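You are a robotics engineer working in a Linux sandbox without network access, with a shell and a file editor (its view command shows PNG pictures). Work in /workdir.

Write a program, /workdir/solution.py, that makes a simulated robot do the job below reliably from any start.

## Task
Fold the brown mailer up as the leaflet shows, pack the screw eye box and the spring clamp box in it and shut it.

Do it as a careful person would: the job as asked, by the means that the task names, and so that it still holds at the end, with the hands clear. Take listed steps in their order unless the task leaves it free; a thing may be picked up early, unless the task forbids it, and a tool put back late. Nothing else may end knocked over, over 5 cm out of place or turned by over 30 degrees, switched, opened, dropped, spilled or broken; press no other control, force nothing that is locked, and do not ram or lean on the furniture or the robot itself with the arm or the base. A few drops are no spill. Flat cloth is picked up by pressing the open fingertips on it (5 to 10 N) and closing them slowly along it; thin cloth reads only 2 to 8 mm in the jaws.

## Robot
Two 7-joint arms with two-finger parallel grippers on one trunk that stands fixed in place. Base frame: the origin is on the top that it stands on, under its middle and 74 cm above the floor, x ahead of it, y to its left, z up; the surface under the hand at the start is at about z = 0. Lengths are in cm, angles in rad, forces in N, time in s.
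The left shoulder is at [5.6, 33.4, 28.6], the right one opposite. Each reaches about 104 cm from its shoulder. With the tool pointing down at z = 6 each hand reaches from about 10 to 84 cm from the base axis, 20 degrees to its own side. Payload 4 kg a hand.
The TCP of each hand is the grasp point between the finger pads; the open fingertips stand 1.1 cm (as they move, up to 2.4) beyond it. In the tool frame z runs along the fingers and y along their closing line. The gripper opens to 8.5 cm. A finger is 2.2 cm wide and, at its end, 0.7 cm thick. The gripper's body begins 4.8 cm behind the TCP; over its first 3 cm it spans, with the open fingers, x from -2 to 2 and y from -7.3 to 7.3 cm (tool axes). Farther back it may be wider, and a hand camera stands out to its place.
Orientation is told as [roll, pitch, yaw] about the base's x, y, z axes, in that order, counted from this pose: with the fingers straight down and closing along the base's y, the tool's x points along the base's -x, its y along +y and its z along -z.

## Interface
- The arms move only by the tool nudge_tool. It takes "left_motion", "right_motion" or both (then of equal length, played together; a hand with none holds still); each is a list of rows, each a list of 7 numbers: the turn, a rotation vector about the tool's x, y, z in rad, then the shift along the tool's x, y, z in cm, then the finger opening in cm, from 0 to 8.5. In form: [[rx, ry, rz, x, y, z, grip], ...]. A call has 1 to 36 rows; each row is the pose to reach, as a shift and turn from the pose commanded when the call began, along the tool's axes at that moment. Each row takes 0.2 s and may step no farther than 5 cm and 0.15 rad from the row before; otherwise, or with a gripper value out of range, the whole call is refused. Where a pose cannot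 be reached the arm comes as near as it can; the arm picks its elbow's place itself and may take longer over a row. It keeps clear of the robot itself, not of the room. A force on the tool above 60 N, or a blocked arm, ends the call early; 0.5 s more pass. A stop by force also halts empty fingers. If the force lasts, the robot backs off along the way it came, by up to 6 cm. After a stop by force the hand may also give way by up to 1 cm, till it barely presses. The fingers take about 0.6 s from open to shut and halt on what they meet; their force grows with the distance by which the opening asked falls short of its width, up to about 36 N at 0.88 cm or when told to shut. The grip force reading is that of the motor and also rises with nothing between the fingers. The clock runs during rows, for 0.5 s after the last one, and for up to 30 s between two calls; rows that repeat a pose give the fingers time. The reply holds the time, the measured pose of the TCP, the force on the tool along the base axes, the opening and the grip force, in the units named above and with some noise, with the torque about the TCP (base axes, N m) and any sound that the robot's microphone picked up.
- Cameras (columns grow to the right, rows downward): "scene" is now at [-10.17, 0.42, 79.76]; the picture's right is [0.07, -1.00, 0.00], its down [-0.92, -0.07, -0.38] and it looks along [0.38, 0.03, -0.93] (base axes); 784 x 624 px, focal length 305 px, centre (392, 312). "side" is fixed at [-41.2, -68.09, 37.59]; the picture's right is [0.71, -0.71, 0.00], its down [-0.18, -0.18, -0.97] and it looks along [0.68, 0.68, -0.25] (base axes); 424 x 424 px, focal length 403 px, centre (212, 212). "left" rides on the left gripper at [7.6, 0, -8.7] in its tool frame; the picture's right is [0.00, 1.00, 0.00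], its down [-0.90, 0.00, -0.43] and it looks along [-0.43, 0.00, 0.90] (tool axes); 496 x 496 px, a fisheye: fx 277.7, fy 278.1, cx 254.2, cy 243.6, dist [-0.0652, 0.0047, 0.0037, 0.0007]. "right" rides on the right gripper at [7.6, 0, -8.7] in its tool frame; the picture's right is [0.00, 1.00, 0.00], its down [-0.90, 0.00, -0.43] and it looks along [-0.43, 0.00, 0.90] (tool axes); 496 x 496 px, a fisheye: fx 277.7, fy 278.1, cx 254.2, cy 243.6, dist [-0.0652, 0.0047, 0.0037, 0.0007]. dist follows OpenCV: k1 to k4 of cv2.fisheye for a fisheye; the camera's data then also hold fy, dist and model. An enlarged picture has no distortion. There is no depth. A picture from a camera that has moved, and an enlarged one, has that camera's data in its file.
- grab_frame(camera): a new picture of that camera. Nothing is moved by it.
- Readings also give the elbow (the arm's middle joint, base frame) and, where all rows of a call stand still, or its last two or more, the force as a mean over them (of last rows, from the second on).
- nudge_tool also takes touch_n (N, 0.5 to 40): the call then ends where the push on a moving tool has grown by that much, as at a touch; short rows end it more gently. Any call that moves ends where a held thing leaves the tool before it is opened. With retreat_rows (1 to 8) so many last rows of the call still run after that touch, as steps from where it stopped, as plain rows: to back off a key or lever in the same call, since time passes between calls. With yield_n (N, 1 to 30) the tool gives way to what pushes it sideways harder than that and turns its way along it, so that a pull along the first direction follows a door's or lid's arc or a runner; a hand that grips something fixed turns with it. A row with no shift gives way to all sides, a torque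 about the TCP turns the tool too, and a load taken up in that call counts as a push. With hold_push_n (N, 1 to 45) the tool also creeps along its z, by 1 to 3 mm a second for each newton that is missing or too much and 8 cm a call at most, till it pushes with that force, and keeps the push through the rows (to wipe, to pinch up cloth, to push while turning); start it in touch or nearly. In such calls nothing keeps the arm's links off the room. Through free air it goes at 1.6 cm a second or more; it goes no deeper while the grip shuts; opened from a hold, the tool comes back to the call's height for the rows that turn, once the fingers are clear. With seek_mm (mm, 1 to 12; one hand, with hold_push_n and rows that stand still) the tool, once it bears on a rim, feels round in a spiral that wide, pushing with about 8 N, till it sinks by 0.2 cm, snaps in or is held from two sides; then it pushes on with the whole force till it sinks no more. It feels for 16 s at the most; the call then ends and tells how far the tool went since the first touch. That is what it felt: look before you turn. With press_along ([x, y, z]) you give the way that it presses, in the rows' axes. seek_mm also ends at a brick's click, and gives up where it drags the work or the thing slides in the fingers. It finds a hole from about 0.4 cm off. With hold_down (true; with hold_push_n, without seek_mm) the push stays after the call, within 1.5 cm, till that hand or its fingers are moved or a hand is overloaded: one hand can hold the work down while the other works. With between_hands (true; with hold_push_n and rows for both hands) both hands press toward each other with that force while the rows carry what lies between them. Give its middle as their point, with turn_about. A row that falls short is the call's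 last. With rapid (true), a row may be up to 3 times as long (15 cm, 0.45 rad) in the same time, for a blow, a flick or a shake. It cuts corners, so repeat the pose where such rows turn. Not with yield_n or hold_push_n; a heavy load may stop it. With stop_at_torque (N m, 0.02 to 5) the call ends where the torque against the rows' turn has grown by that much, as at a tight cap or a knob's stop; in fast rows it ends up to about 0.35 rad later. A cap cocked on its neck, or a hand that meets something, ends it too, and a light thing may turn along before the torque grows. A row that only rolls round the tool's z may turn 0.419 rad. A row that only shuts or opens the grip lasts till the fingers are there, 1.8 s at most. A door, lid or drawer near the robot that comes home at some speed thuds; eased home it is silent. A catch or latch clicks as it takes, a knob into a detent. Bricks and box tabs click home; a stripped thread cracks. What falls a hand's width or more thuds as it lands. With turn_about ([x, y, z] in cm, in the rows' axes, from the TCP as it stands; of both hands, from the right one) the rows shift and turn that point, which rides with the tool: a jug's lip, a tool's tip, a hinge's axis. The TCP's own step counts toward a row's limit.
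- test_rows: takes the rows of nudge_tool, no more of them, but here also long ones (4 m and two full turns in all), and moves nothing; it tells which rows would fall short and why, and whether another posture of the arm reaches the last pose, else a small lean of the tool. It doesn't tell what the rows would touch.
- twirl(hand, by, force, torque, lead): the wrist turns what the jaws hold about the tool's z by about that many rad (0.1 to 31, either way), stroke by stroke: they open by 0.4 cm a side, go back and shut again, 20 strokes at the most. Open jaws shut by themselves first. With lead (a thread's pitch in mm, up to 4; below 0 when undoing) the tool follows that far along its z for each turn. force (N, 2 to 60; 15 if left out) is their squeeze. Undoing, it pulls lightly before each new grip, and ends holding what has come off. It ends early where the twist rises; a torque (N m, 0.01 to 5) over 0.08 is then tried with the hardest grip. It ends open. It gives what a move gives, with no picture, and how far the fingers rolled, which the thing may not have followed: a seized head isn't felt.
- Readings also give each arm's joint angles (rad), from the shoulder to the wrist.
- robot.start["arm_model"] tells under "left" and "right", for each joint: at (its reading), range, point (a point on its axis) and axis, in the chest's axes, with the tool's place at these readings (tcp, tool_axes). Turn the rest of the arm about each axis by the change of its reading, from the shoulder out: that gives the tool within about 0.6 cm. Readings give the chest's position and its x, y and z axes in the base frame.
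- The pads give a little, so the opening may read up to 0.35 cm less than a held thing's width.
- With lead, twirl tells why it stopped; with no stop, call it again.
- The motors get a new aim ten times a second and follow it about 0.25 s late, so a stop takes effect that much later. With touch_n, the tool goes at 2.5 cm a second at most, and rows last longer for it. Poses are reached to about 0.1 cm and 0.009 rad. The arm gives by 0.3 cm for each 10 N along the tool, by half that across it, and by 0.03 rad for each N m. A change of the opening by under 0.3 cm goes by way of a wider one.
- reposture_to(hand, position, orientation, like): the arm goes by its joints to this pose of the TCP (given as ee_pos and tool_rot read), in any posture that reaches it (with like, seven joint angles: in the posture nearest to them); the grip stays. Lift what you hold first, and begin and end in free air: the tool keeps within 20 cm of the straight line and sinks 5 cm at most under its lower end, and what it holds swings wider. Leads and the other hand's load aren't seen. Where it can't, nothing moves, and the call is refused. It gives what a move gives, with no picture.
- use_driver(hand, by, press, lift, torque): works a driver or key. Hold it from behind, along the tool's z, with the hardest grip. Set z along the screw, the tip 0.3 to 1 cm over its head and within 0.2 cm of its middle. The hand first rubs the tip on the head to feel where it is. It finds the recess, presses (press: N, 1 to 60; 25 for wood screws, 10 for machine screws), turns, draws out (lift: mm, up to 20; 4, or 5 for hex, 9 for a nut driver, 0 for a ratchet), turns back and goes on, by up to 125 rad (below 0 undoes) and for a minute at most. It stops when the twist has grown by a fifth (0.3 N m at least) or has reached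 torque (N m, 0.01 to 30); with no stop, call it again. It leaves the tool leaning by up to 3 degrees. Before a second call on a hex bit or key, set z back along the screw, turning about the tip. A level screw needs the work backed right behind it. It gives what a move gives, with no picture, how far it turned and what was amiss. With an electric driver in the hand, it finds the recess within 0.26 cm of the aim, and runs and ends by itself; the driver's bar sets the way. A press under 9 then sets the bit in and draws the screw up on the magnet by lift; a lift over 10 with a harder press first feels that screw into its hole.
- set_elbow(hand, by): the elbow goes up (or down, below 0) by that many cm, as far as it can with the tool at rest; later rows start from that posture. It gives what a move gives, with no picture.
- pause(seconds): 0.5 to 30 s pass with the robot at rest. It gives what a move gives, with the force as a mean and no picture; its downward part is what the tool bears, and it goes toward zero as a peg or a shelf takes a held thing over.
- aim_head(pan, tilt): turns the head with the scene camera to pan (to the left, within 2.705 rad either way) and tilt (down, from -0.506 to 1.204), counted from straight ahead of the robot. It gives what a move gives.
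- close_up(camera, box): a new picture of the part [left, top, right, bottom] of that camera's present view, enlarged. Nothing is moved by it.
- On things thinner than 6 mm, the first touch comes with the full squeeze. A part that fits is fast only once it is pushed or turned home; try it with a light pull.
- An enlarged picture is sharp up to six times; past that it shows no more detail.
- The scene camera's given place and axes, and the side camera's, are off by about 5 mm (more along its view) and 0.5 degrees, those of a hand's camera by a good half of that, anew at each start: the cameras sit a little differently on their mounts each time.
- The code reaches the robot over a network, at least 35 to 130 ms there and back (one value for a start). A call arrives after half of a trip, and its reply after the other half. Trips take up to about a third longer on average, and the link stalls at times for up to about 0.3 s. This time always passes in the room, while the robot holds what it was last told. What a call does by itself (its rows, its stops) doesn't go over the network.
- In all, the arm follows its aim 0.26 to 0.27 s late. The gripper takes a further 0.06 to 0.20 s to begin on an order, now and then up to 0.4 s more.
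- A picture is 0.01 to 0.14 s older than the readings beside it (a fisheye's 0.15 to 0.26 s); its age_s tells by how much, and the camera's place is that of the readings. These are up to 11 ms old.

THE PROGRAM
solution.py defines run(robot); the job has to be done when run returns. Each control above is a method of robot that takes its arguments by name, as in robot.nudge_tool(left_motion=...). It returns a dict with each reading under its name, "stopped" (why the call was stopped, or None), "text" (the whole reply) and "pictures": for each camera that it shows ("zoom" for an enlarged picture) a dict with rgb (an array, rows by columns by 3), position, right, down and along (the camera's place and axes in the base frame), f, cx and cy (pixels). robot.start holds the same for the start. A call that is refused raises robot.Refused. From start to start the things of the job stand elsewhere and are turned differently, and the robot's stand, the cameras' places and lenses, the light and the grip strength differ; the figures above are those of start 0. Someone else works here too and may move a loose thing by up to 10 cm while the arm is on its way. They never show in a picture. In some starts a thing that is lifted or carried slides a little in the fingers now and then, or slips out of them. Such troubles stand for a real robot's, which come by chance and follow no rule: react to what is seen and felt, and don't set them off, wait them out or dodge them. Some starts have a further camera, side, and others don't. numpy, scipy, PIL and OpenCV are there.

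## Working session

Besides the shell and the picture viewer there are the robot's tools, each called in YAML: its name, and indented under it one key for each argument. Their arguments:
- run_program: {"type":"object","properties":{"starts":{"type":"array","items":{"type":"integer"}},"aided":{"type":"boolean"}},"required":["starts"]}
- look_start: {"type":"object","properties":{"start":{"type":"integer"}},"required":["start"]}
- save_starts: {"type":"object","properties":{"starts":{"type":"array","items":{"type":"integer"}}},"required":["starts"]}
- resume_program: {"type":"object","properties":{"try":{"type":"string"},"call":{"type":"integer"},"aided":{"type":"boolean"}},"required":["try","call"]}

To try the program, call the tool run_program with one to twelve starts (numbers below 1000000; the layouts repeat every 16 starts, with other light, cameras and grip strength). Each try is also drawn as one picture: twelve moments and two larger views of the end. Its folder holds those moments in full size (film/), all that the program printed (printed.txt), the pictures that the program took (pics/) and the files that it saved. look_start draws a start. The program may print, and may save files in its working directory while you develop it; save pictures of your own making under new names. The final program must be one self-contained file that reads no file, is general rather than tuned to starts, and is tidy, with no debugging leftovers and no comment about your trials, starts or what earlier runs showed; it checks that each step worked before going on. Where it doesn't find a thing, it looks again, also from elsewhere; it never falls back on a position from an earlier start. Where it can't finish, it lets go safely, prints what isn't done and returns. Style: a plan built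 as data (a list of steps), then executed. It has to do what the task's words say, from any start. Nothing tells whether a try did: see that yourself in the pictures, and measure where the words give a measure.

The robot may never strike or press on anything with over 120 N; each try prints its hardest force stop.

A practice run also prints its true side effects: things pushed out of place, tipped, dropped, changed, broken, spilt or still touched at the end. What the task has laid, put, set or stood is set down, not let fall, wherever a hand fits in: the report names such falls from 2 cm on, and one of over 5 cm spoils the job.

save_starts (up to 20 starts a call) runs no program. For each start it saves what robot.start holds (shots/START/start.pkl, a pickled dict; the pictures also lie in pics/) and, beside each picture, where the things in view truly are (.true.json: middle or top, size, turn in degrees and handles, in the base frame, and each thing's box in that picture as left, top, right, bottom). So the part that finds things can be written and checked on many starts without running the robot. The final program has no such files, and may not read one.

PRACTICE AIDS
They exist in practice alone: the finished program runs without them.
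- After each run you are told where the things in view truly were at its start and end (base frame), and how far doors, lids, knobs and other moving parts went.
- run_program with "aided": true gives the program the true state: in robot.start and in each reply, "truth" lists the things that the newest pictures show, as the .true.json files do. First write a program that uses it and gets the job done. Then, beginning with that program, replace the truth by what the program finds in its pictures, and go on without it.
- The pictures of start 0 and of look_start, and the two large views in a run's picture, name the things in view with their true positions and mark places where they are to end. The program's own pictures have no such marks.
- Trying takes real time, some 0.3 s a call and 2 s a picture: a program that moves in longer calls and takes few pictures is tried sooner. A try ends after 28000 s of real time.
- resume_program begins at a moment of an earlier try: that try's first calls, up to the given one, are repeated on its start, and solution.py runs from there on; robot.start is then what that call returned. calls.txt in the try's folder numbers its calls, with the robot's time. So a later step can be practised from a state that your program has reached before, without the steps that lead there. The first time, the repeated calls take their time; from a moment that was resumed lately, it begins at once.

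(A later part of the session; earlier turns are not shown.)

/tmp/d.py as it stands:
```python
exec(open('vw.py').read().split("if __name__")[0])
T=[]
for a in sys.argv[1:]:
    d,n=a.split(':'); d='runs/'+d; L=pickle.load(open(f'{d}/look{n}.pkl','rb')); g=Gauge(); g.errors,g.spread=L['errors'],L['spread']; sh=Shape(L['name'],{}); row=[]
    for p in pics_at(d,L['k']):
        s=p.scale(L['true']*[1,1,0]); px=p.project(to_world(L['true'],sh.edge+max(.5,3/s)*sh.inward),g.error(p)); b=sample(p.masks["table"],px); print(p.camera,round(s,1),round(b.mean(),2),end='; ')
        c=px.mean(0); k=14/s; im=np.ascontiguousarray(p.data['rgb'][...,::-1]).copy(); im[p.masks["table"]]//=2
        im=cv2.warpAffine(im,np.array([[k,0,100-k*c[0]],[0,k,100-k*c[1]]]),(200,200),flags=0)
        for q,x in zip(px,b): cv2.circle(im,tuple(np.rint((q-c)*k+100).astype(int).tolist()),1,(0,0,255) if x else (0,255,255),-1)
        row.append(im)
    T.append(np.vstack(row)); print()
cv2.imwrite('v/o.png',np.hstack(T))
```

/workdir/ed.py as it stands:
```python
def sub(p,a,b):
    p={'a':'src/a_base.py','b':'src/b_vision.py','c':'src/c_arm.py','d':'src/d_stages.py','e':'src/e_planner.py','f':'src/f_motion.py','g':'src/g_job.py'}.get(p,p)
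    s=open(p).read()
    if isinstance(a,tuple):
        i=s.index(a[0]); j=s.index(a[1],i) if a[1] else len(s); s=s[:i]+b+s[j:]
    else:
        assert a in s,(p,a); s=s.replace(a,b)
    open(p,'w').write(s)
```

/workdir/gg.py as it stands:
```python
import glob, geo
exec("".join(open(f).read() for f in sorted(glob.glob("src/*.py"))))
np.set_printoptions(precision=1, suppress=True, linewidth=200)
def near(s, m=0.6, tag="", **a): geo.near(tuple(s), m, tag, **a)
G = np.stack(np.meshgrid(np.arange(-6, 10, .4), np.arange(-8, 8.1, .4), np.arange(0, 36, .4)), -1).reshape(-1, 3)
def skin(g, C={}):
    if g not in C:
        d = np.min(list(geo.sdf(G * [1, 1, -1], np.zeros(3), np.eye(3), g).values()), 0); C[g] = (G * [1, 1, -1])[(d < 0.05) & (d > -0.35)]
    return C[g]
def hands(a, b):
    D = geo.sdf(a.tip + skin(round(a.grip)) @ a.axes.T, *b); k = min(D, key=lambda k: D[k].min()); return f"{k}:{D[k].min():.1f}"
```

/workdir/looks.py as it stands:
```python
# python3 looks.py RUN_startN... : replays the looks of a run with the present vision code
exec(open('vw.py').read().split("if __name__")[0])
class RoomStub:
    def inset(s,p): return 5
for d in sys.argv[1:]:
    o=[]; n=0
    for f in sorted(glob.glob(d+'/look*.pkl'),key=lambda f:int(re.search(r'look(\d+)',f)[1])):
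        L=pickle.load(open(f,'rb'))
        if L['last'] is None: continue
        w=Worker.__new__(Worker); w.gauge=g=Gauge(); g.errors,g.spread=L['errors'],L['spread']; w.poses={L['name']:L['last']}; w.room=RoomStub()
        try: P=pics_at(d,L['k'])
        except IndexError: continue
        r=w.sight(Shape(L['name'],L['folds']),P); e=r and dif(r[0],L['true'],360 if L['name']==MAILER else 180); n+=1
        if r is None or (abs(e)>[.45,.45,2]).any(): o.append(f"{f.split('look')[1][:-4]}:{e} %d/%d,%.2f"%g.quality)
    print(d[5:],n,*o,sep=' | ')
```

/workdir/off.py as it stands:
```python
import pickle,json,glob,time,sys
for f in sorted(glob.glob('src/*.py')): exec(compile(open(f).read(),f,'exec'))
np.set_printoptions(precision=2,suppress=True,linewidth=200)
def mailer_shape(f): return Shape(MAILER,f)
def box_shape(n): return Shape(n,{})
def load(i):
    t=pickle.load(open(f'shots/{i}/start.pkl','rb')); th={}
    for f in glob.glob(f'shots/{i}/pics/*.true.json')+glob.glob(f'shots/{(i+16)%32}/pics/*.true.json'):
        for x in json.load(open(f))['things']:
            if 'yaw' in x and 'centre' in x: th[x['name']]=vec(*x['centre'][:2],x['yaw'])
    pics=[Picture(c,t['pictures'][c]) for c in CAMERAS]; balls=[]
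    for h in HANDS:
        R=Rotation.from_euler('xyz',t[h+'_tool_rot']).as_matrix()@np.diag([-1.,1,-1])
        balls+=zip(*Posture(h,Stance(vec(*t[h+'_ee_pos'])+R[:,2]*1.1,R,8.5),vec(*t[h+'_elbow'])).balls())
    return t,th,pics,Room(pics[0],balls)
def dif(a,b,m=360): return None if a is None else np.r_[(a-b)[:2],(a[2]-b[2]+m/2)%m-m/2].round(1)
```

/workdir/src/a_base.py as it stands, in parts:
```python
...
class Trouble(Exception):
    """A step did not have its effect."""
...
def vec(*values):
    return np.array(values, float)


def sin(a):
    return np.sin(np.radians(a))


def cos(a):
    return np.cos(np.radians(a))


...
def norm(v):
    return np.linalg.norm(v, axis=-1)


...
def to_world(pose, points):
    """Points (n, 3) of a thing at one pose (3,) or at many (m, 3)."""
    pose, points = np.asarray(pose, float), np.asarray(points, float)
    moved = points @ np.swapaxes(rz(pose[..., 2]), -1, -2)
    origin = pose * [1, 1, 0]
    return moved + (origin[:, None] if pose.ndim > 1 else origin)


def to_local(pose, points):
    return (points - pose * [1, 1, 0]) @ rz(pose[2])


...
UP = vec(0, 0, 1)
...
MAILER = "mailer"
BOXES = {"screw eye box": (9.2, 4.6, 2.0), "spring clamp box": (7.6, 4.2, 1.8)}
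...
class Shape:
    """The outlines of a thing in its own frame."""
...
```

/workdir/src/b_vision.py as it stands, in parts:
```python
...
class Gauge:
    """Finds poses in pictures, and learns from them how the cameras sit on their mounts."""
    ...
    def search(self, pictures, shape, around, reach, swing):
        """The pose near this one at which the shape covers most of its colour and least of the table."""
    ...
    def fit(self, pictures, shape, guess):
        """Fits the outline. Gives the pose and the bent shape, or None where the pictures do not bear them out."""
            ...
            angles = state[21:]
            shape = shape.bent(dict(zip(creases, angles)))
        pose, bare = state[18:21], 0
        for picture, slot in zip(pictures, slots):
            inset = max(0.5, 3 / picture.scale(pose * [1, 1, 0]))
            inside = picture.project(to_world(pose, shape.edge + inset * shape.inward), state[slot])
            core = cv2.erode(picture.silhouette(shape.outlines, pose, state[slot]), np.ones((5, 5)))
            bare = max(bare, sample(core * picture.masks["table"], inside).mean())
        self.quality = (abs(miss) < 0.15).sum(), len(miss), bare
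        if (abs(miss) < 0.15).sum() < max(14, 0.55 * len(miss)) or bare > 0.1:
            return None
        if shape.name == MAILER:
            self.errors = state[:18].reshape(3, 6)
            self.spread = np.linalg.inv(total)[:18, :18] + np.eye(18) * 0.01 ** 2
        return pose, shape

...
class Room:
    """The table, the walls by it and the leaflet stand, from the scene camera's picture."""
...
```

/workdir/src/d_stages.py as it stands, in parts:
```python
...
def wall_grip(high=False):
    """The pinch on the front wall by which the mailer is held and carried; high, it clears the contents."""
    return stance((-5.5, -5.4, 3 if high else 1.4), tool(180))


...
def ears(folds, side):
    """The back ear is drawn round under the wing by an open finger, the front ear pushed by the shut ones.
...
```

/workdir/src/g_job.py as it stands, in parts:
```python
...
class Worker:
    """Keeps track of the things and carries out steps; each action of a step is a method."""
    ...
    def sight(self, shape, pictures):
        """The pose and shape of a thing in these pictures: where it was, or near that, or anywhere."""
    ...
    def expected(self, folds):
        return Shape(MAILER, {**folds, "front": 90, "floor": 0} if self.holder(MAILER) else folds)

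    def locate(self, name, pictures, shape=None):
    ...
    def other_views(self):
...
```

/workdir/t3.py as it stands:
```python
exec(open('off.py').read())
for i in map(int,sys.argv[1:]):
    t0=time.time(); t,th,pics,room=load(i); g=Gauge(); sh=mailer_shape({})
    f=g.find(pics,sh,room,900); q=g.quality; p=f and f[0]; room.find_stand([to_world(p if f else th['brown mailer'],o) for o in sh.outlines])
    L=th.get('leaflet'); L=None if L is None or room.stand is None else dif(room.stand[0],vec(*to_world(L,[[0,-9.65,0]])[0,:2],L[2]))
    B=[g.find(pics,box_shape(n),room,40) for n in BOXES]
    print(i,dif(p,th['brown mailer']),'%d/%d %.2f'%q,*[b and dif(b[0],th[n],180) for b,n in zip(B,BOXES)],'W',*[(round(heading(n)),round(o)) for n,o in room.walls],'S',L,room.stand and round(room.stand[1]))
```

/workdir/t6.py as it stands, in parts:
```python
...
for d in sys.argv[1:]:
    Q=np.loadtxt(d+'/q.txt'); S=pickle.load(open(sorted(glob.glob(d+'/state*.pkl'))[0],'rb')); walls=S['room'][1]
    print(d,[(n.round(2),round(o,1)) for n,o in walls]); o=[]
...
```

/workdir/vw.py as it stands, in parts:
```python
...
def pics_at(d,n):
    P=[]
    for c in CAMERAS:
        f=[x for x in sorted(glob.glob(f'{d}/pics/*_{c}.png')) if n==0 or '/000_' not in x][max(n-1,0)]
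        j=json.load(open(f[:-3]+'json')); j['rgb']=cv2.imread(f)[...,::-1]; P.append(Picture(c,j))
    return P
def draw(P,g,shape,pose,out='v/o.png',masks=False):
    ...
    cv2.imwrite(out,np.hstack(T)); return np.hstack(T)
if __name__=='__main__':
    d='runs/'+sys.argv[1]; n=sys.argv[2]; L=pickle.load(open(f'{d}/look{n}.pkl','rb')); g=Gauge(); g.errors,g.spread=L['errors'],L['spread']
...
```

```bash
cd /workdir && python3 - <<'E'
from ed import sub
sub('b','''        self.quality = (abs(miss) < 0.15).sum(), len(miss), bare
        if (abs(miss) < 0.15).sum() < max(14, 0.55 * len(miss)) or bare > 0.1:
''','''        pixel_sizes = np.concatenate([norm(normal) for _, normal, _ in found])
        hits = (abs(miss) < np.maximum(0.15, 0.8 * pixel_sizes)).sum()
        self.quality = hits, len(miss), bare
        if hits < max(20, 0.65 * len(miss)) or bare > 0.07:
''')
sub('looks.py',"        if r is None or","        if r: Q.append((g.quality[0]/g.quality[1],g.quality[2],g.quality[0]))\n        if r is None or")
sub('looks.py',"o=[]; n=0","o=[]; n=0; Q=[]")
sub('looks.py',"print(d[5:],n,","print(d[5:],n,np.sort(Q,0)[:3,0],np.sort(Q,0)[-3:,1],np.sort(Q,0)[:2,2],")
E
export OMP_NUM_THREADS=1; (ls -d runs/065* runs/064* runs/060* | xargs -n1 -P2 python3 looks.py | sed -E 's/ +/ /g; s/\[ /[/g'); python3 /tmp/d.py 065_start12:274sc 065_start12:225sc 065_start12:261sc 065_start8:69sc 065_start8:77sc
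```

```text
060_start1 | 29 | [0.86 0.88 0.88] | [0.02 0.03 0.05] | [96. 99.]
060_start10 | 29 | [0.67 0.71 0.73] | [0.03 0.04 0.07] | [89. 91.] | 78:None 0/0,0.00
064_start1 | 5 | [0.95 0.95 0.96] | [0. 0. 0.] | [190. 297.]
060_start3 | 27 | [0.75 0.76 0.77] | [0.01 0.02 0.02] | [40. 184.] | 263sc:None 0/0,0.00
065_start11 | 20 | [0.72 0.75 0.77] | [0.01 0.01 0.01] | [73. 90.]
065_start0 | 33 | [0.71 0.72 0.74] | [0.01 0.01 0.01] | [42. 42.]
065_start15 | 8 | [0.82 0.91 0.96] | [0. 0.01 0.01] | [36. 101.] | 76sc:None 18/18,0.00 | 76sp:[-0.4 -0.1 2.2] 36/44,0.00
065_start12 | 28 | [0.66 0.77 0.78] | [0.01 0.01 0.01] | [57. 75.] | 225sc:None 0/0,0.00 | 261sc:None 0/0,0.00
065_start21 | 35 | [0.71 0.8 0.8 ] | [0.01 0.01 0.01] | [69. 70.] | 18sp:[-0.5 -0. -0.3] 93/109,0.01
065_start4 | 23 | [0.76 0.77 0.79] | [0.01 0.01 0.01] | [33. 49.] | 230sp:None 43/82,0.00 | 233sp:None 49/82,0.00
065_start3 | 24 | [0.82 0.86 0.88] | [0.01 0.01 0.01] | [74. 94.]
065_start8 | 22 | [0.66 0.66 0.81] | [0.01 0.02 0.04] | [61. 113.] | 66sc:None 0/0,0.00 | 69sc:None 0/0,0.00 | 77sc:None 0/0,0.00 | 81sc:None 0/0,0.00
scene 4.5 0.12; left 5.2 0.01; right 3.6 0.01; 
scene 4.3 0.01; left 4.7 0.0; right 3.7 0.0; 
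scene 4.4 0.61; left 5.1 0.65; right 16.0 0.63; 
scene 3.9 0.0; left 4.3 0.0; right 4.6 0.0; 
scene 3.9 0.0; left 2.9 0.0; right 4.6 0.0; 
```

View /workdir/v/o.png

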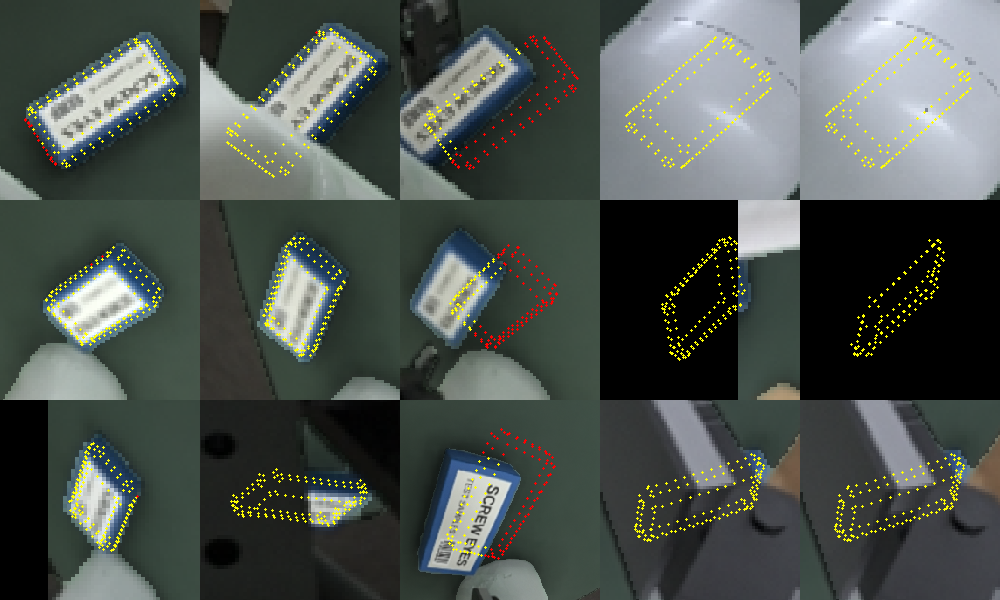

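```bash
cd /workdir && python3 - <<'E'
from ed import sub
sub('b','if hits < max(20, 0.65 * len(miss)) or bare > 0.07:','if hits < max(18, (0.55 + 3.5 * bare) * len(miss)):')
sub('b','np.linalg.inv(self.spread)\n','np.linalg.inv(self.spread + np.eye(18) * 0.2 ** 2 * (shape.name in BOXES))\n')
sub('g',('    def locate(self, name','    def other_views'),'''    def locate(self, name, views, shape=None):
        """Tries one set of pictures after another."""
        shape = shape or (self.expected(self.folds) if name == MAILER else Shape(name, {}))
        for pictures in views:
            found = self.sight(shape, pictures)
            if found:
                self.poses[name] = found[0]
                self.card = found[1] if name == MAILER else self.card
                return
        raise Trouble(f"the {name} is not to be seen")

''')
sub('g','''    def other_views(self):
        yield self.pictures()
''','''    def all_views(self, first):
        yield first
        yield self.pictures()
''')
sub('g','self.locate(MAILER, pictures)\n','self.locate(MAILER, self.all_views(pictures))\n')
sub('g','self.locate(name, pictures)\n','self.locate(name, self.all_views(pictures))\n')
sub('g','self.locate(frame, self.pictures())','self.locate(frame, (self.pictures() for _ in range(2)))')
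sub('g','self.locate(MAILER, pictures, self.gauge','self.locate(MAILER, self.all_views(pictures), self.gauge')
sub('g','self.locate(MAILER, self.pictures())','self.locate(MAILER, self.all_views(self.pictures()))')
E
export OMP_NUM_THREADS=1; (ls -d runs/065* runs/064* runs/060* | xargs -n1 -P2 python3 looks.py | sed -E 's/ +/ /g; s/\[ /[/g'); ./vv 060_start10:78 065_start4:230sp
```

```text
060_start1 | 29 | [0.86 0.87 0.88] | [0.02 0.03 0.05] | [99. 108.]
060_start10 | 29 | [0.67 0.71 0.73] | [0.02 0.03 0.08] | [94. 103.] | 78:None 0/0,0.00
060_start3 | 27 | [0.75 0.76 0.77] | [0.01 0.02 0.02] | [18. 48.]
064_start1 | 5 | [0.95 0.95 0.96] | [0. 0. 0.] | [190. 297.]
065_start11 | 20 | [0.77 0.82 0.84] | [0.01 0.01 0.01] | [87. 100.]
065_start0 | 33 | [0.71 0.72 0.74] | [0.01 0.01 0.01] | [44. 45.]
065_start15 | 8 | [0.92 0.95 0.96] | [0. 0.01 0.01] | [18. 41.]
065_start12 | 28 | [0.77 0.78 0.8 ] | [0.01 0.01 0.01] | [18. 43.] | 261sc:[-0.1 3.2 6.2] 90/113,0.00 | 274sc:[-25. -80.3 -37.6] 18/20,0.00
065_start21 | 35 | [0.76 0.8 0.85] | [0.01 0.01 0.01] | [71. 78.]
065_start4 | 23 | [0.71 0.73 0.76] | [0.01 0.01 0.01] | [34. 50.]
065_start3 | 24 | [0.77 0.82 0.86] | [0.01 0.01 0.01] | [70. 77.]
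065_start8 | 22 | [0.69 0.76 0.81] | [0.01 0.02 0.03] | [79. 113.] | 66sc:None 0/0,0.00 | 69sc:None 0/0,0.00 | 77sc:None 0/0,0.00 | 81sc:None 0/0,0.00
[ 33.15  35.11 129.24] [ 33.3  35.2 130. ] None (np.int64(177), 284, np.float32(0.027237354))
[  50.73   42.22 -122.97] [  50.7   42.1 -123. ] (array([  50.49,   42.01, -120.99]), {}) (np.int64(60), 82, 0
```

View /workdir/v/o.png

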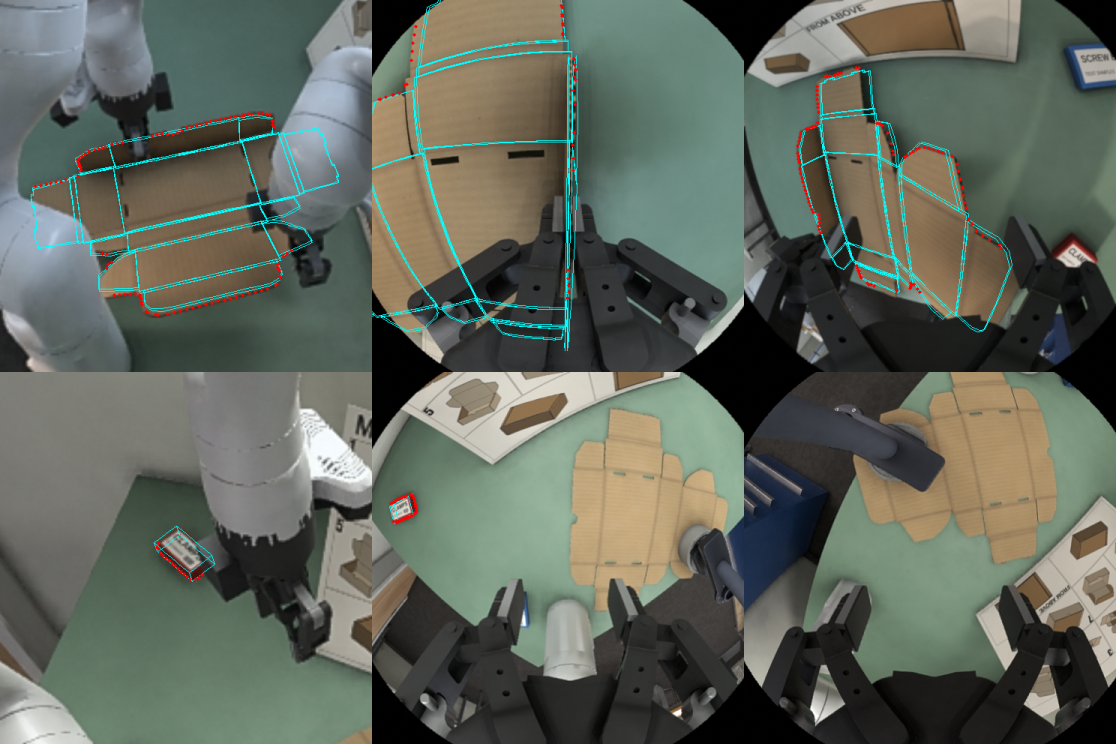

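```bash
cd /workdir && python3 - <<'E'
from ed import sub
sub('b','(0.55 + 3.5 * bare)','(0.5 + 3.5 * bare)')
exec(open('vw.py').read().split("if __name__")[0])
d='runs/065_start12'; L=pickle.load(open(d+'/look274sc.pkl','rb')); print(L['last'],L['true'])
E
./ln 065 12 255 280
```

```text
[ 17.23  37.18 -33.14] [ 17.   27.5 128. ]
#258 reach R[1 -3.2 6.9] g7.2 err[2.4 -3.1 7.9] 
 unseen 261 screw eye box (np.int64(64), 99, np.float32(0.36805555))
 unseen 264 screw eye box (np.int64(126), 150, np.float32(0.18055555))
TROUBLE 274 pack the screw eye box look the screw eye box has moved
#274 look err[-0.1 0.1 0.1] 73/113,0.04
END 274 491.9 55 BW=90 FW=90 LBE=90 LFE=90 LIW=95 LOW=90 LWT=84 RBE=90 RFE=90 RIW=99 ROW=90 RWT=80
```

```bash
cd /workdir && python3 - <<'E'
from ed import sub
sub('looks.py',"w.room=RoomStub()","w.room=Room.__new__(Room); w.room.sides=pickle.load(open(glob.glob(d+'/state*.pkl')[0],'rb'))['room'][0]")
exec(open('vw.py').read().split("if __name__")[0])
d='runs/065_start12'; L=pickle.load(open(d+'/look274sc.pkl','rb')); g=Gauge(); g.errors,g.spread=L['errors'],L['spread']; P=pics_at(d,L['k']); sh=Shape(L['name'],{})
n=g.search(P,sh,L['last'],11,60); print(n,g.fit(P,sh,n),g.quality)
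rng=np.random.default_rng(0); ok=0;N=0
for d in sorted(glob.glob('runs/065*')):
  room=Room.__new__(Room); room.sides=pickle.load(open(glob.glob(d+'/state*.pkl')[0],'rb'))['room'][0]
  for f in glob.glob(d+'/look*s[cp].pkl')[:5]:
    L=pickle.load(open(f,'rb'))
    if L['last'] is None: continue
    g=Gauge(); g.errors,g.spread=L['errors'],L['spread']; P=pics_at(d,L['k']); sh=Shape(L['name'],{})
    if not g.fit(P,sh,L['true']): continue
    a=rng.uniform(0,360); last=L['true']+vec(cos(a),sin(a),0)*rng.uniform(1.5,10)+[0,0,rng.uniform(-25,25)]
    w=Worker.__new__(Worker); w.gauge=g; w.poses={sh.name:last}; w.room=room
    r=w.sight(sh,P); e=r and dif(r[0],L['true'],180); N+=1
    if r is None or (abs(e)>[.5,.5,3]).any(): print(f,last-L['true'],e,g.quality)
print(N)
E
```

```text
[  5.73  33.41 -72.14] None (np.int64(0), 0, 0)
24
```

```bash
cd /workdir && grep -n "0.5 + 3.5" src/b_vision.py
sed -n 1,60p geo.py | cut -c1-220
```

```text
154:        if hits < max(18, (0.5 + 3.5 * bare) * len(miss)):
# offline geometry: card point cloud, hand distance field
from lib import *
I=np.interp
def poly(P,s=0.3):
    P=np.array(P,np.float32); lo,hi=P.min(0),P.max(0)
    G=[(x,y) for x in np.arange(lo[0],hi[0],s) for y in np.arange(lo[1],hi[1],s) if cv2.pointPolygonTest(P,(float(x),float(y)),False)>0]
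    for a,c in zip(P,np.roll(P,-1,0)): G+=list(np.linspace(a,c,int(np.linalg.norm(a-c)/s*1.5)+2))
    G=np.array(G); return np.c_[G,np.full(len(G),0.15)]
def rect(a,b,c,d): return [(a,c),(b,c),(b,d),(a,d)]
PAN={'B':(None,None,None,poly(rect(-9.3,9.3,-5.4,5.4))),
 'FW':('B',(0,-5.4),(-1,0),poly(rect(-9,9,-10.8,-5.4))),'BW':('B',(0,5.4),(1,0),poly(rect(-9,9,5.4,10.9))),
 'L':('BW',(0,10.9),(1,0),poly(rect(-8.2,8.2,10.9,21.3))),'TF':('L',(0,21.3),(1,0),poly([(-7.7,21.3),(7.7,21.3),(7.7,24.3),(7.1,25.4),(6,26),(-6,26),(-7.1,25.4),(-7.7,24.3)]))}
for n,s in(('R',1),('L',-1)):
    m=lambda P,t=1:poly([(s*x,t*y) for x,y in P]); ear=[(9,5.7),(13.85,5.7),(13.85,9.1),(11.4,10.5),(9,10.6)]
    PAN[n+'FE']=('FW',(s*9,0),(0,-s),m(ear,-1)); PAN[n+'BE']=('BW',(s*9,0),(0,-s),m(ear))
    PAN[n+'LW']=('L',(s*8.2,0),(0,-s),m([(8.2,11.1),(9.5,11.4),(10.5,12.2),(12.7,15.5),(12.7,18.9),(8.2,20.5)]))
    PAN[n+'OW']=('B',(s*9.3,0),(0,-s),m(rect(9.3,14.8,-5.5,5.5))); PAN[n+'WT']=(n+'OW',(s*14.8,0),(0,-s),m(rect(14.8,15.5,-5.3,5.3)))
    PAN[n+'IW']=(n+'WT',(s*15.5,0),(0,-s),m([(15.5,-5.1),(20.6,-4.8),(20.6,-3.8),(20.9,-3.8),(20.9,-1.85),(20.6,-1.85),(20.6,1.85),(20.9,1.85),(20.9,3.8),(20.6,3.8),(20.6,4.8),(15.5,5.1)]))
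def place(k,P,ang):
    while PAN[k][0]:
        par,o,ax,_=PAN[k]; o=A(*o,0.15); P=Rot.from_rotvec(A(*ax,0)*D(ang.get(k,0))).apply(P-o)+o; k=par
    return P
def card(**ang): return {k:place(k,v[3],ang) for k,v in PAN.items()}
def parts(g):
    t=tip(g); o=g/2; kn=(I(g,[0,4,8.5],[5.55,6.4,6.8]),I(g,[0,4,8.5],[8.9,9.7,10.0])); L={}
    for n,s in(('+',1),('-',-1)):
        L['pad'+n]=('b',(0,s*(o+.325),1.95),(1.1,.325,1.95)); L['fin'+n]=('b',(0,s*(o+.95),2.45),(.8,.3,1.75))
        L['fol'+n]=('c',(s*(o+.6),4.3),(s*(o+2.1),5),.55,1.35); L['cpl'+n]=('c',(s*(o+2.1),5),(s*kn[0],kn[1]),.6,1.4)
        L['ink'+n]=('c',(s*(o+.6),4.3),(s*1.3,7.5+t),.55,1.85); L['drv'+n]=('c',(s*kn[0],kn[1]),(s*3,8.5+t),.6,1.4)
    L['palm']=('c',(-1.3,7.6+t),(1.3,7.6+t),2.8,1.75); L['body']=('z',3.75,10.2+t,14+t); L['wrist']=('z',4.7,14+t,34+t)
    L['bbox']=('b',(-4.2,0,10.35+t),(1.1,1.7,1.85)); L['cam']=('b',(8.05,0,10.05+t),(1.65,1.7,1.65)); L['mod']=('b',(5.5,0,15.3+t),(2.2,4.3,1.3))
    return L
def sdf(P,p,R,g):
    Q=(P-p)@R*A(1,1,-1); out={}
    def comb(*d): d=np.stack(d,1); return np.linalg.norm(np.maximum(d,0),axis=1)+np.minimum(d.max(1),0)
    for k,q in parts(g).items():
        if q[0]=='b': out[k]=comb(*(abs(Q-q[1])-q[2]).T)
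        elif q[0]=='z': out[k]=comb(np.hypot(Q[:,0],Q[:,1])-q[1],abs(Q[:,2]-(q[2]+q[3])/2)-(q[3]-q[2])/2)
        else:
            a,c=A(*q[1]),A(*q[2]); t=np.clip((Q[:,1:]-a)@(c-a)/((c-a)@(c-a)),0,1)
            out[k]=comb(np.linalg.norm(Q[:,1:]-a-t[:,None]*(c-a),axis=1)-q[3],abs(Q[:,0])-q[4])
    return out
def near(wp,m=0.5,tag='',**ang):
    S=[]
    for k,P in card(**ang).items():
        for n,d in sdf(P,A(*wp[0]),wp[1],wp[2]).items():
            if d.min()-0.15<m: S.append(f'{k}/{n}:{d.min()-0.15:.1f}')
    print(tag,A(*wp[0]),*S)
def fit(wp,k,dirn,gap=0,**ang):
    """slide the waypoint along dirn (from far) till the hand touches panel k"""
    P=place(k,PAN[k][3],ang); d=A(*dirn)/np.linalg.norm(dirn); p=A(*wp[0])-1.5*d
    for _ in range(12): p=p+d*(min(x.min() for x in sdf(P,p,wp[1],wp[2]).values())-0.15-gap)
    return (p,wp[1],wp[2])
def ear(sg,t,e,th,**kw):
    k='LR'[sg>0]+'FB'[t>0]+'E'; w=earwp(sg,t,e,th,**kw)
    return fit(w,k,(-sg*sind(e),-t*cosd(e),0),**{k:e,'FW':th,'BW':th})
def bear(sg,e,th):
    E=[-15,0,25,50,70,90,120,160]
    g=I(e,E,[8.5,8.5,7,4.3,2,0,0,0]); lu=I(e,E,[13,13,13,12,8,3,0,0]); lv=I(e,E,[0,0,6,16,19,20,20,21]); d=I(e,E,[4.3,4.3,4.3,4.1,3.9,3.7,3.5,3.4])
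    R=T(90-90*sg,sg*lu,-lv); p=wallpt(1,th,sg*(9+d*cosd(e)+1.0*sind(e)),2.2,d*sind(e)-1.0*cosd(e)); p[2]=1.8+g*sind(lv)*.8
```

```bash
cd /workdir && cat > /tmp/a.py <<'E'
exec(open('gg.py').read())
S=ears({"back":88,"front":87},1).steps; H=wall_grip()
for i,(a,paths,o) in enumerate(S):
    if i<5 or a!='move': continue
    for k,s in enumerate(paths.get('work',[])):
        near(s,0.45,f"{i}.{k} g{s.grip} H:{hands(s,H)}",BW=82,FW=90,RBE=87,RFE=-11 if i<10 else 87)
E
python3 /tmp/a.py
```

```text
5.0 g4.0 H:bbox:1.4 [5.  1.7 1.3] B/pad-:0.4 RBE/fol-:0.4
5.1 g4.0 H:bbox:2.3 [7.2 1.4 1.5] RBE/pad-:-0.2
5.2 g4.0 H:bbox:1.9 [7.2 0.4 6.9]
6.0 g3.5 H:bbox:3.6 [9.  1.7 7. ]
6.1 g3.5 H:bbox:3.6 [9.  1.7 2.4]
6.2 g1 H:bbox:4.0 [9.  1.7 2.4] RBE/pad+:0.4 RBE/pad-:0.1
6.3 g0.0 H:bbox:4.4 [9.  1.7 2.4] RBE/pad+:-0.1 RBE/pad-:-0.4 RBE/fin-:0.3
6.4 g0.0 H:bbox:4.4 [9.  1.7 2.4] RBE/pad+:-0.1 RBE/pad-:-0.4 RBE/fin-:0.3
8.0 g2 H:bbox:4.0 [9.  1.7 2.4]
8.1 g2 H:bbox:4.0 [9.  1.7 2.4]
8.2 g2 H:bbox:4.0 [9.  1.7 2.4]
8.3 g2 H:bbox:3.9 [9.  1.7 7. ]
8.4 g0.0 H:bbox:8.7 [13.2 -9.   7. ]
8.5 g0.0 H:bbox:8.7 [13.2 -9.   2.4]
9.0 g0.0 H:bbox:9.4 [13.9 -6.6  2.4] RFE/pad+:-0.5 RFE/fin+:-0.4 RFE/pad-:0.0
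9.1 g0.0 H:bbox:9.0 [13.5 -4.6  2.4] RFE/pad+:0.3 RFE/pad-:0.4
9.2 g0.0 H:bbox:7.7 [12.2 -2.8  2.4]
9.3 g0.0 H:bbox:6.0 [10.4 -1.4  2.4]
9.4 g0.0 H:bbox:4.3 [ 8.6 -1.2  2.4]
9.5 g0.0 H:bbox:2.8 [ 7.2 -1.9  2.4]
9.6 g0.0 H:bbox:1.8 [ 6.3 -3.   2.4]
11.0 g0.0 H:bbox:1.8 [ 6.3 -3.   2.4]
11.1 g0.0 H:bbox:2.8 [ 7.2 -1.9  2.4] RFE/fin-:0.2
11.2 g0.0 H:bbox:4.3 [ 8.6 -1.2  2.4] RFE/pad+:0.1 RFE/pad-:-0.5 RFE/fin-:-0.1
11.3 g0.0 H:bbox:6.0 [10.4 -1.4  2.4] RFE/pad+:0.4 RFE/fin+:-0.1
11.4 g0.0 H:bbox:6.0 [10.4 -1.4  7. ]
12.0 g3.5 H:bbox:3.2 [ 9. -2.  7.]
12.1 g3.5 H:bbox:3.1 [ 9.  -2.   2.4]
12.2 g1 H:bbox:3.5 [ 9.  -2.   2.4] RFE/pad+:0.3 RFE/pad-:0.1
12.3 g0.0 H:bbox:3.9 [ 9.  -2.   2.4] RFE/pad+:-0.2 RFE/fin+:0.4 RFE/pad-:-0.4 RFE/fin-:0.3
12.4 g0.0 H:bbox:3.9 [ 9.  -2.   2.4] RFE/pad+:-0.2 RFE/fin+:0.4 RFE/pad-:-0.4 RFE/fin-:0.3
14.0 g2 H:bbox:3.5 [ 9.  -2.   2.4]
14.1 g2 H:bbox:3.5 [ 9.  -2.   2.4]
14.2 g2 H:bbox:3.5 [ 9.  -2.   2.4]
14.3 g2 H:bbox:3.5 [ 9. -2.  7.]
15.0 g0.0 H:bbox:6.5 [10.4 -1.4  9. ]
```

```bash
cd /workdir && grep -a -B9 "finish pack" runs/060_start1/log.txt runs/060_start10/log.txt runs/065_start21/log.txt | grep -a "look\|finish" | cut -c1-120; grep -rah "touch" runs/0[0-3]*/printed.txt | grep -a -i stop | sort | uniq -c | sort -rn | head -3 | cut -c1-250
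```

```text
runs/060_start1/log.txt-#232 t415 look  err[ 0.   0.  -0.6]  301/319,0.01
runs/060_start1/log.txt:#234 t421 finish pack the screw eye box   301/319,0.01
runs/060_start1/log.txt-#250 t441 look  err[ 0.  -0.  -0.6]  217/229,0.01
runs/060_start1/log.txt:#252 t447 finish pack the spring clamp box   217/229,0.01
runs/060_start10/log.txt-#239 t419 look  err[-0.   0.1 -0.1]  117/153,0.02
runs/060_start10/log.txt-#250 t433 look  err[-0.   0.1  0.6]  222/260,0.02
runs/060_start10/log.txt:#252 t438 finish pack the screw eye box   222/260,0.02
runs/060_start10/log.txt-#259 t448 look  err[ 0.1  0.3 -0.8]  87/104,0.00
runs/060_start10/log.txt-#271 t469 look  err[ 0.   0.1 -0. ]  294/312,0.01
runs/060_start10/log.txt:#273 t475 finish pack the spring clamp box err[-0.5  0.3 -1. ]  294/312,0.01
runs/065_start21/log.txt-#285 t499 look  err[ 0.1  0.1 -0.3]  112/133,0.01
runs/065_start21/log.txt-#295 t512 look  err[ 0.   0.  -0.4]  322/339,0.01
runs/065_start21/log.txt:#297 t518 finish pack the screw eye box   322/339,0.01
runs/065_start21/log.txt-#308 t535 look  err[-0.   0.   0.1]  106/126,0.00
runs/065_start21/log.txt-#316 t546 look  err[0.  0.1 0.1]  324/350,0.01
runs/065_start21/log.txt:#318 t552 finish pack the spring clamp box   324/350,0.01
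```

```bash
cd /workdir && cat > /tmp/e.py <<'E'
exec(open('vw.py').read().split("if __name__")[0])
T=[]
for d,n,name,u,z in (('060_start1',232,0,-2.7,8.3),('060_start1',250,1,3.3,8.3),('065_start21',295,0,-2.7,8.3),('065_start21',316,1,3.3,8.3),('060_start10',250,0,-2.7,8.3),('060_start10',271,1,3.3,8.3),('065_start21',316,0,-2.7,.3),('060_start1',250,0,-2.7,.3),('060_start10',271,0,-2.7,.3)):
    d='runs/'+d; L=pickle.load(open(f'{d}/look{n}.pkl','rb')); g=Gauge(); g.errors,g.spread=L['errors'],L['spread']; P=pics_at(d,L['k']); sh=Shape(list(BOXES)[name],{})
    for p in P: p.position=p.position-z*UP
    guess=vec(*to_world(L['last'],[[u,-2.3 if z>1 else .2,0]])[0,:2],L['last'][2]-90)
    for off in (0,2):
        f=g.fit(P,sh,g.search(P,sh,guess+off*vec(cos(guess[2]),sin(guess[2]),0),4,10)); print(f and (to_local(guess,f[0]*[1,1,0])[:2],round(f[0][2]-guess[2],1)),'%d/%d %.2f'%g.quality,end=' ')
    print(); T.append(draw(P,g,sh,f[0] if f else guess))
cv2.imwrite('v/o.png',cv2.resize(np.vstack([T[0],T[3],T[6]]),None,fx=.75,fy=.75,interpolation=cv2.INTER_AREA))
E
python3 /tmp/e.py
```

```text
(array([-0.18,  0.21]), np.float64(-0.1)) 83/83 0.00 (array([-0.18,  0.22]), np.float64(-0.1)) 83/83 0.00 
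(array([-0.37, -0.13]), np.float64(-0.1)) 46/46 0.00 (array([-0.35, -0.13]), np.float64(-0.2)) 46/46 0.00 
(array([-0.18,  0.2 ]), np.float64(-0.2)) 68/70 0.00 (array([-0.18,  0.2 ]), np.float64(-0.2)) 68/70 0.00 
(array([-0.4,  0.2]), np.float64(0.8)) 73/77 0.00 (array([-0.4,  0.2]), np.float64(0.9)) 75/77 0.00 
(array([-0.33,  0.22]), np.float64(0.3)) 74/77 0.00 (array([-0.33,  0.21]), np.float64(0.2)) 74/78 0.00 
(array([-0.25,  0.29]), np.float64(0.3)) 46/60 0.00 (array([-0.2 ,  0.21]), np.float64(0.1)) 49/59 0.00 
(array([-0.  , -0.25]), np.float64(-0.2)) 64/79 0.00 (array([-0.02, -0.25]), np.float64(-0.1)) 62/73 0.00 
(array([0.12, 0.18]), np.float64(-0.1)) 22/24 0.00 (array([-0.2 ,  0.17]), np.float64(0.0)) 22/24 0.00 
(array([-0.07, -0.27]), np.float64(0.2)) 24/25 0.00 (array([-0.07, -0.27]), np.float64(0.2)) 24/25 0.00 
```

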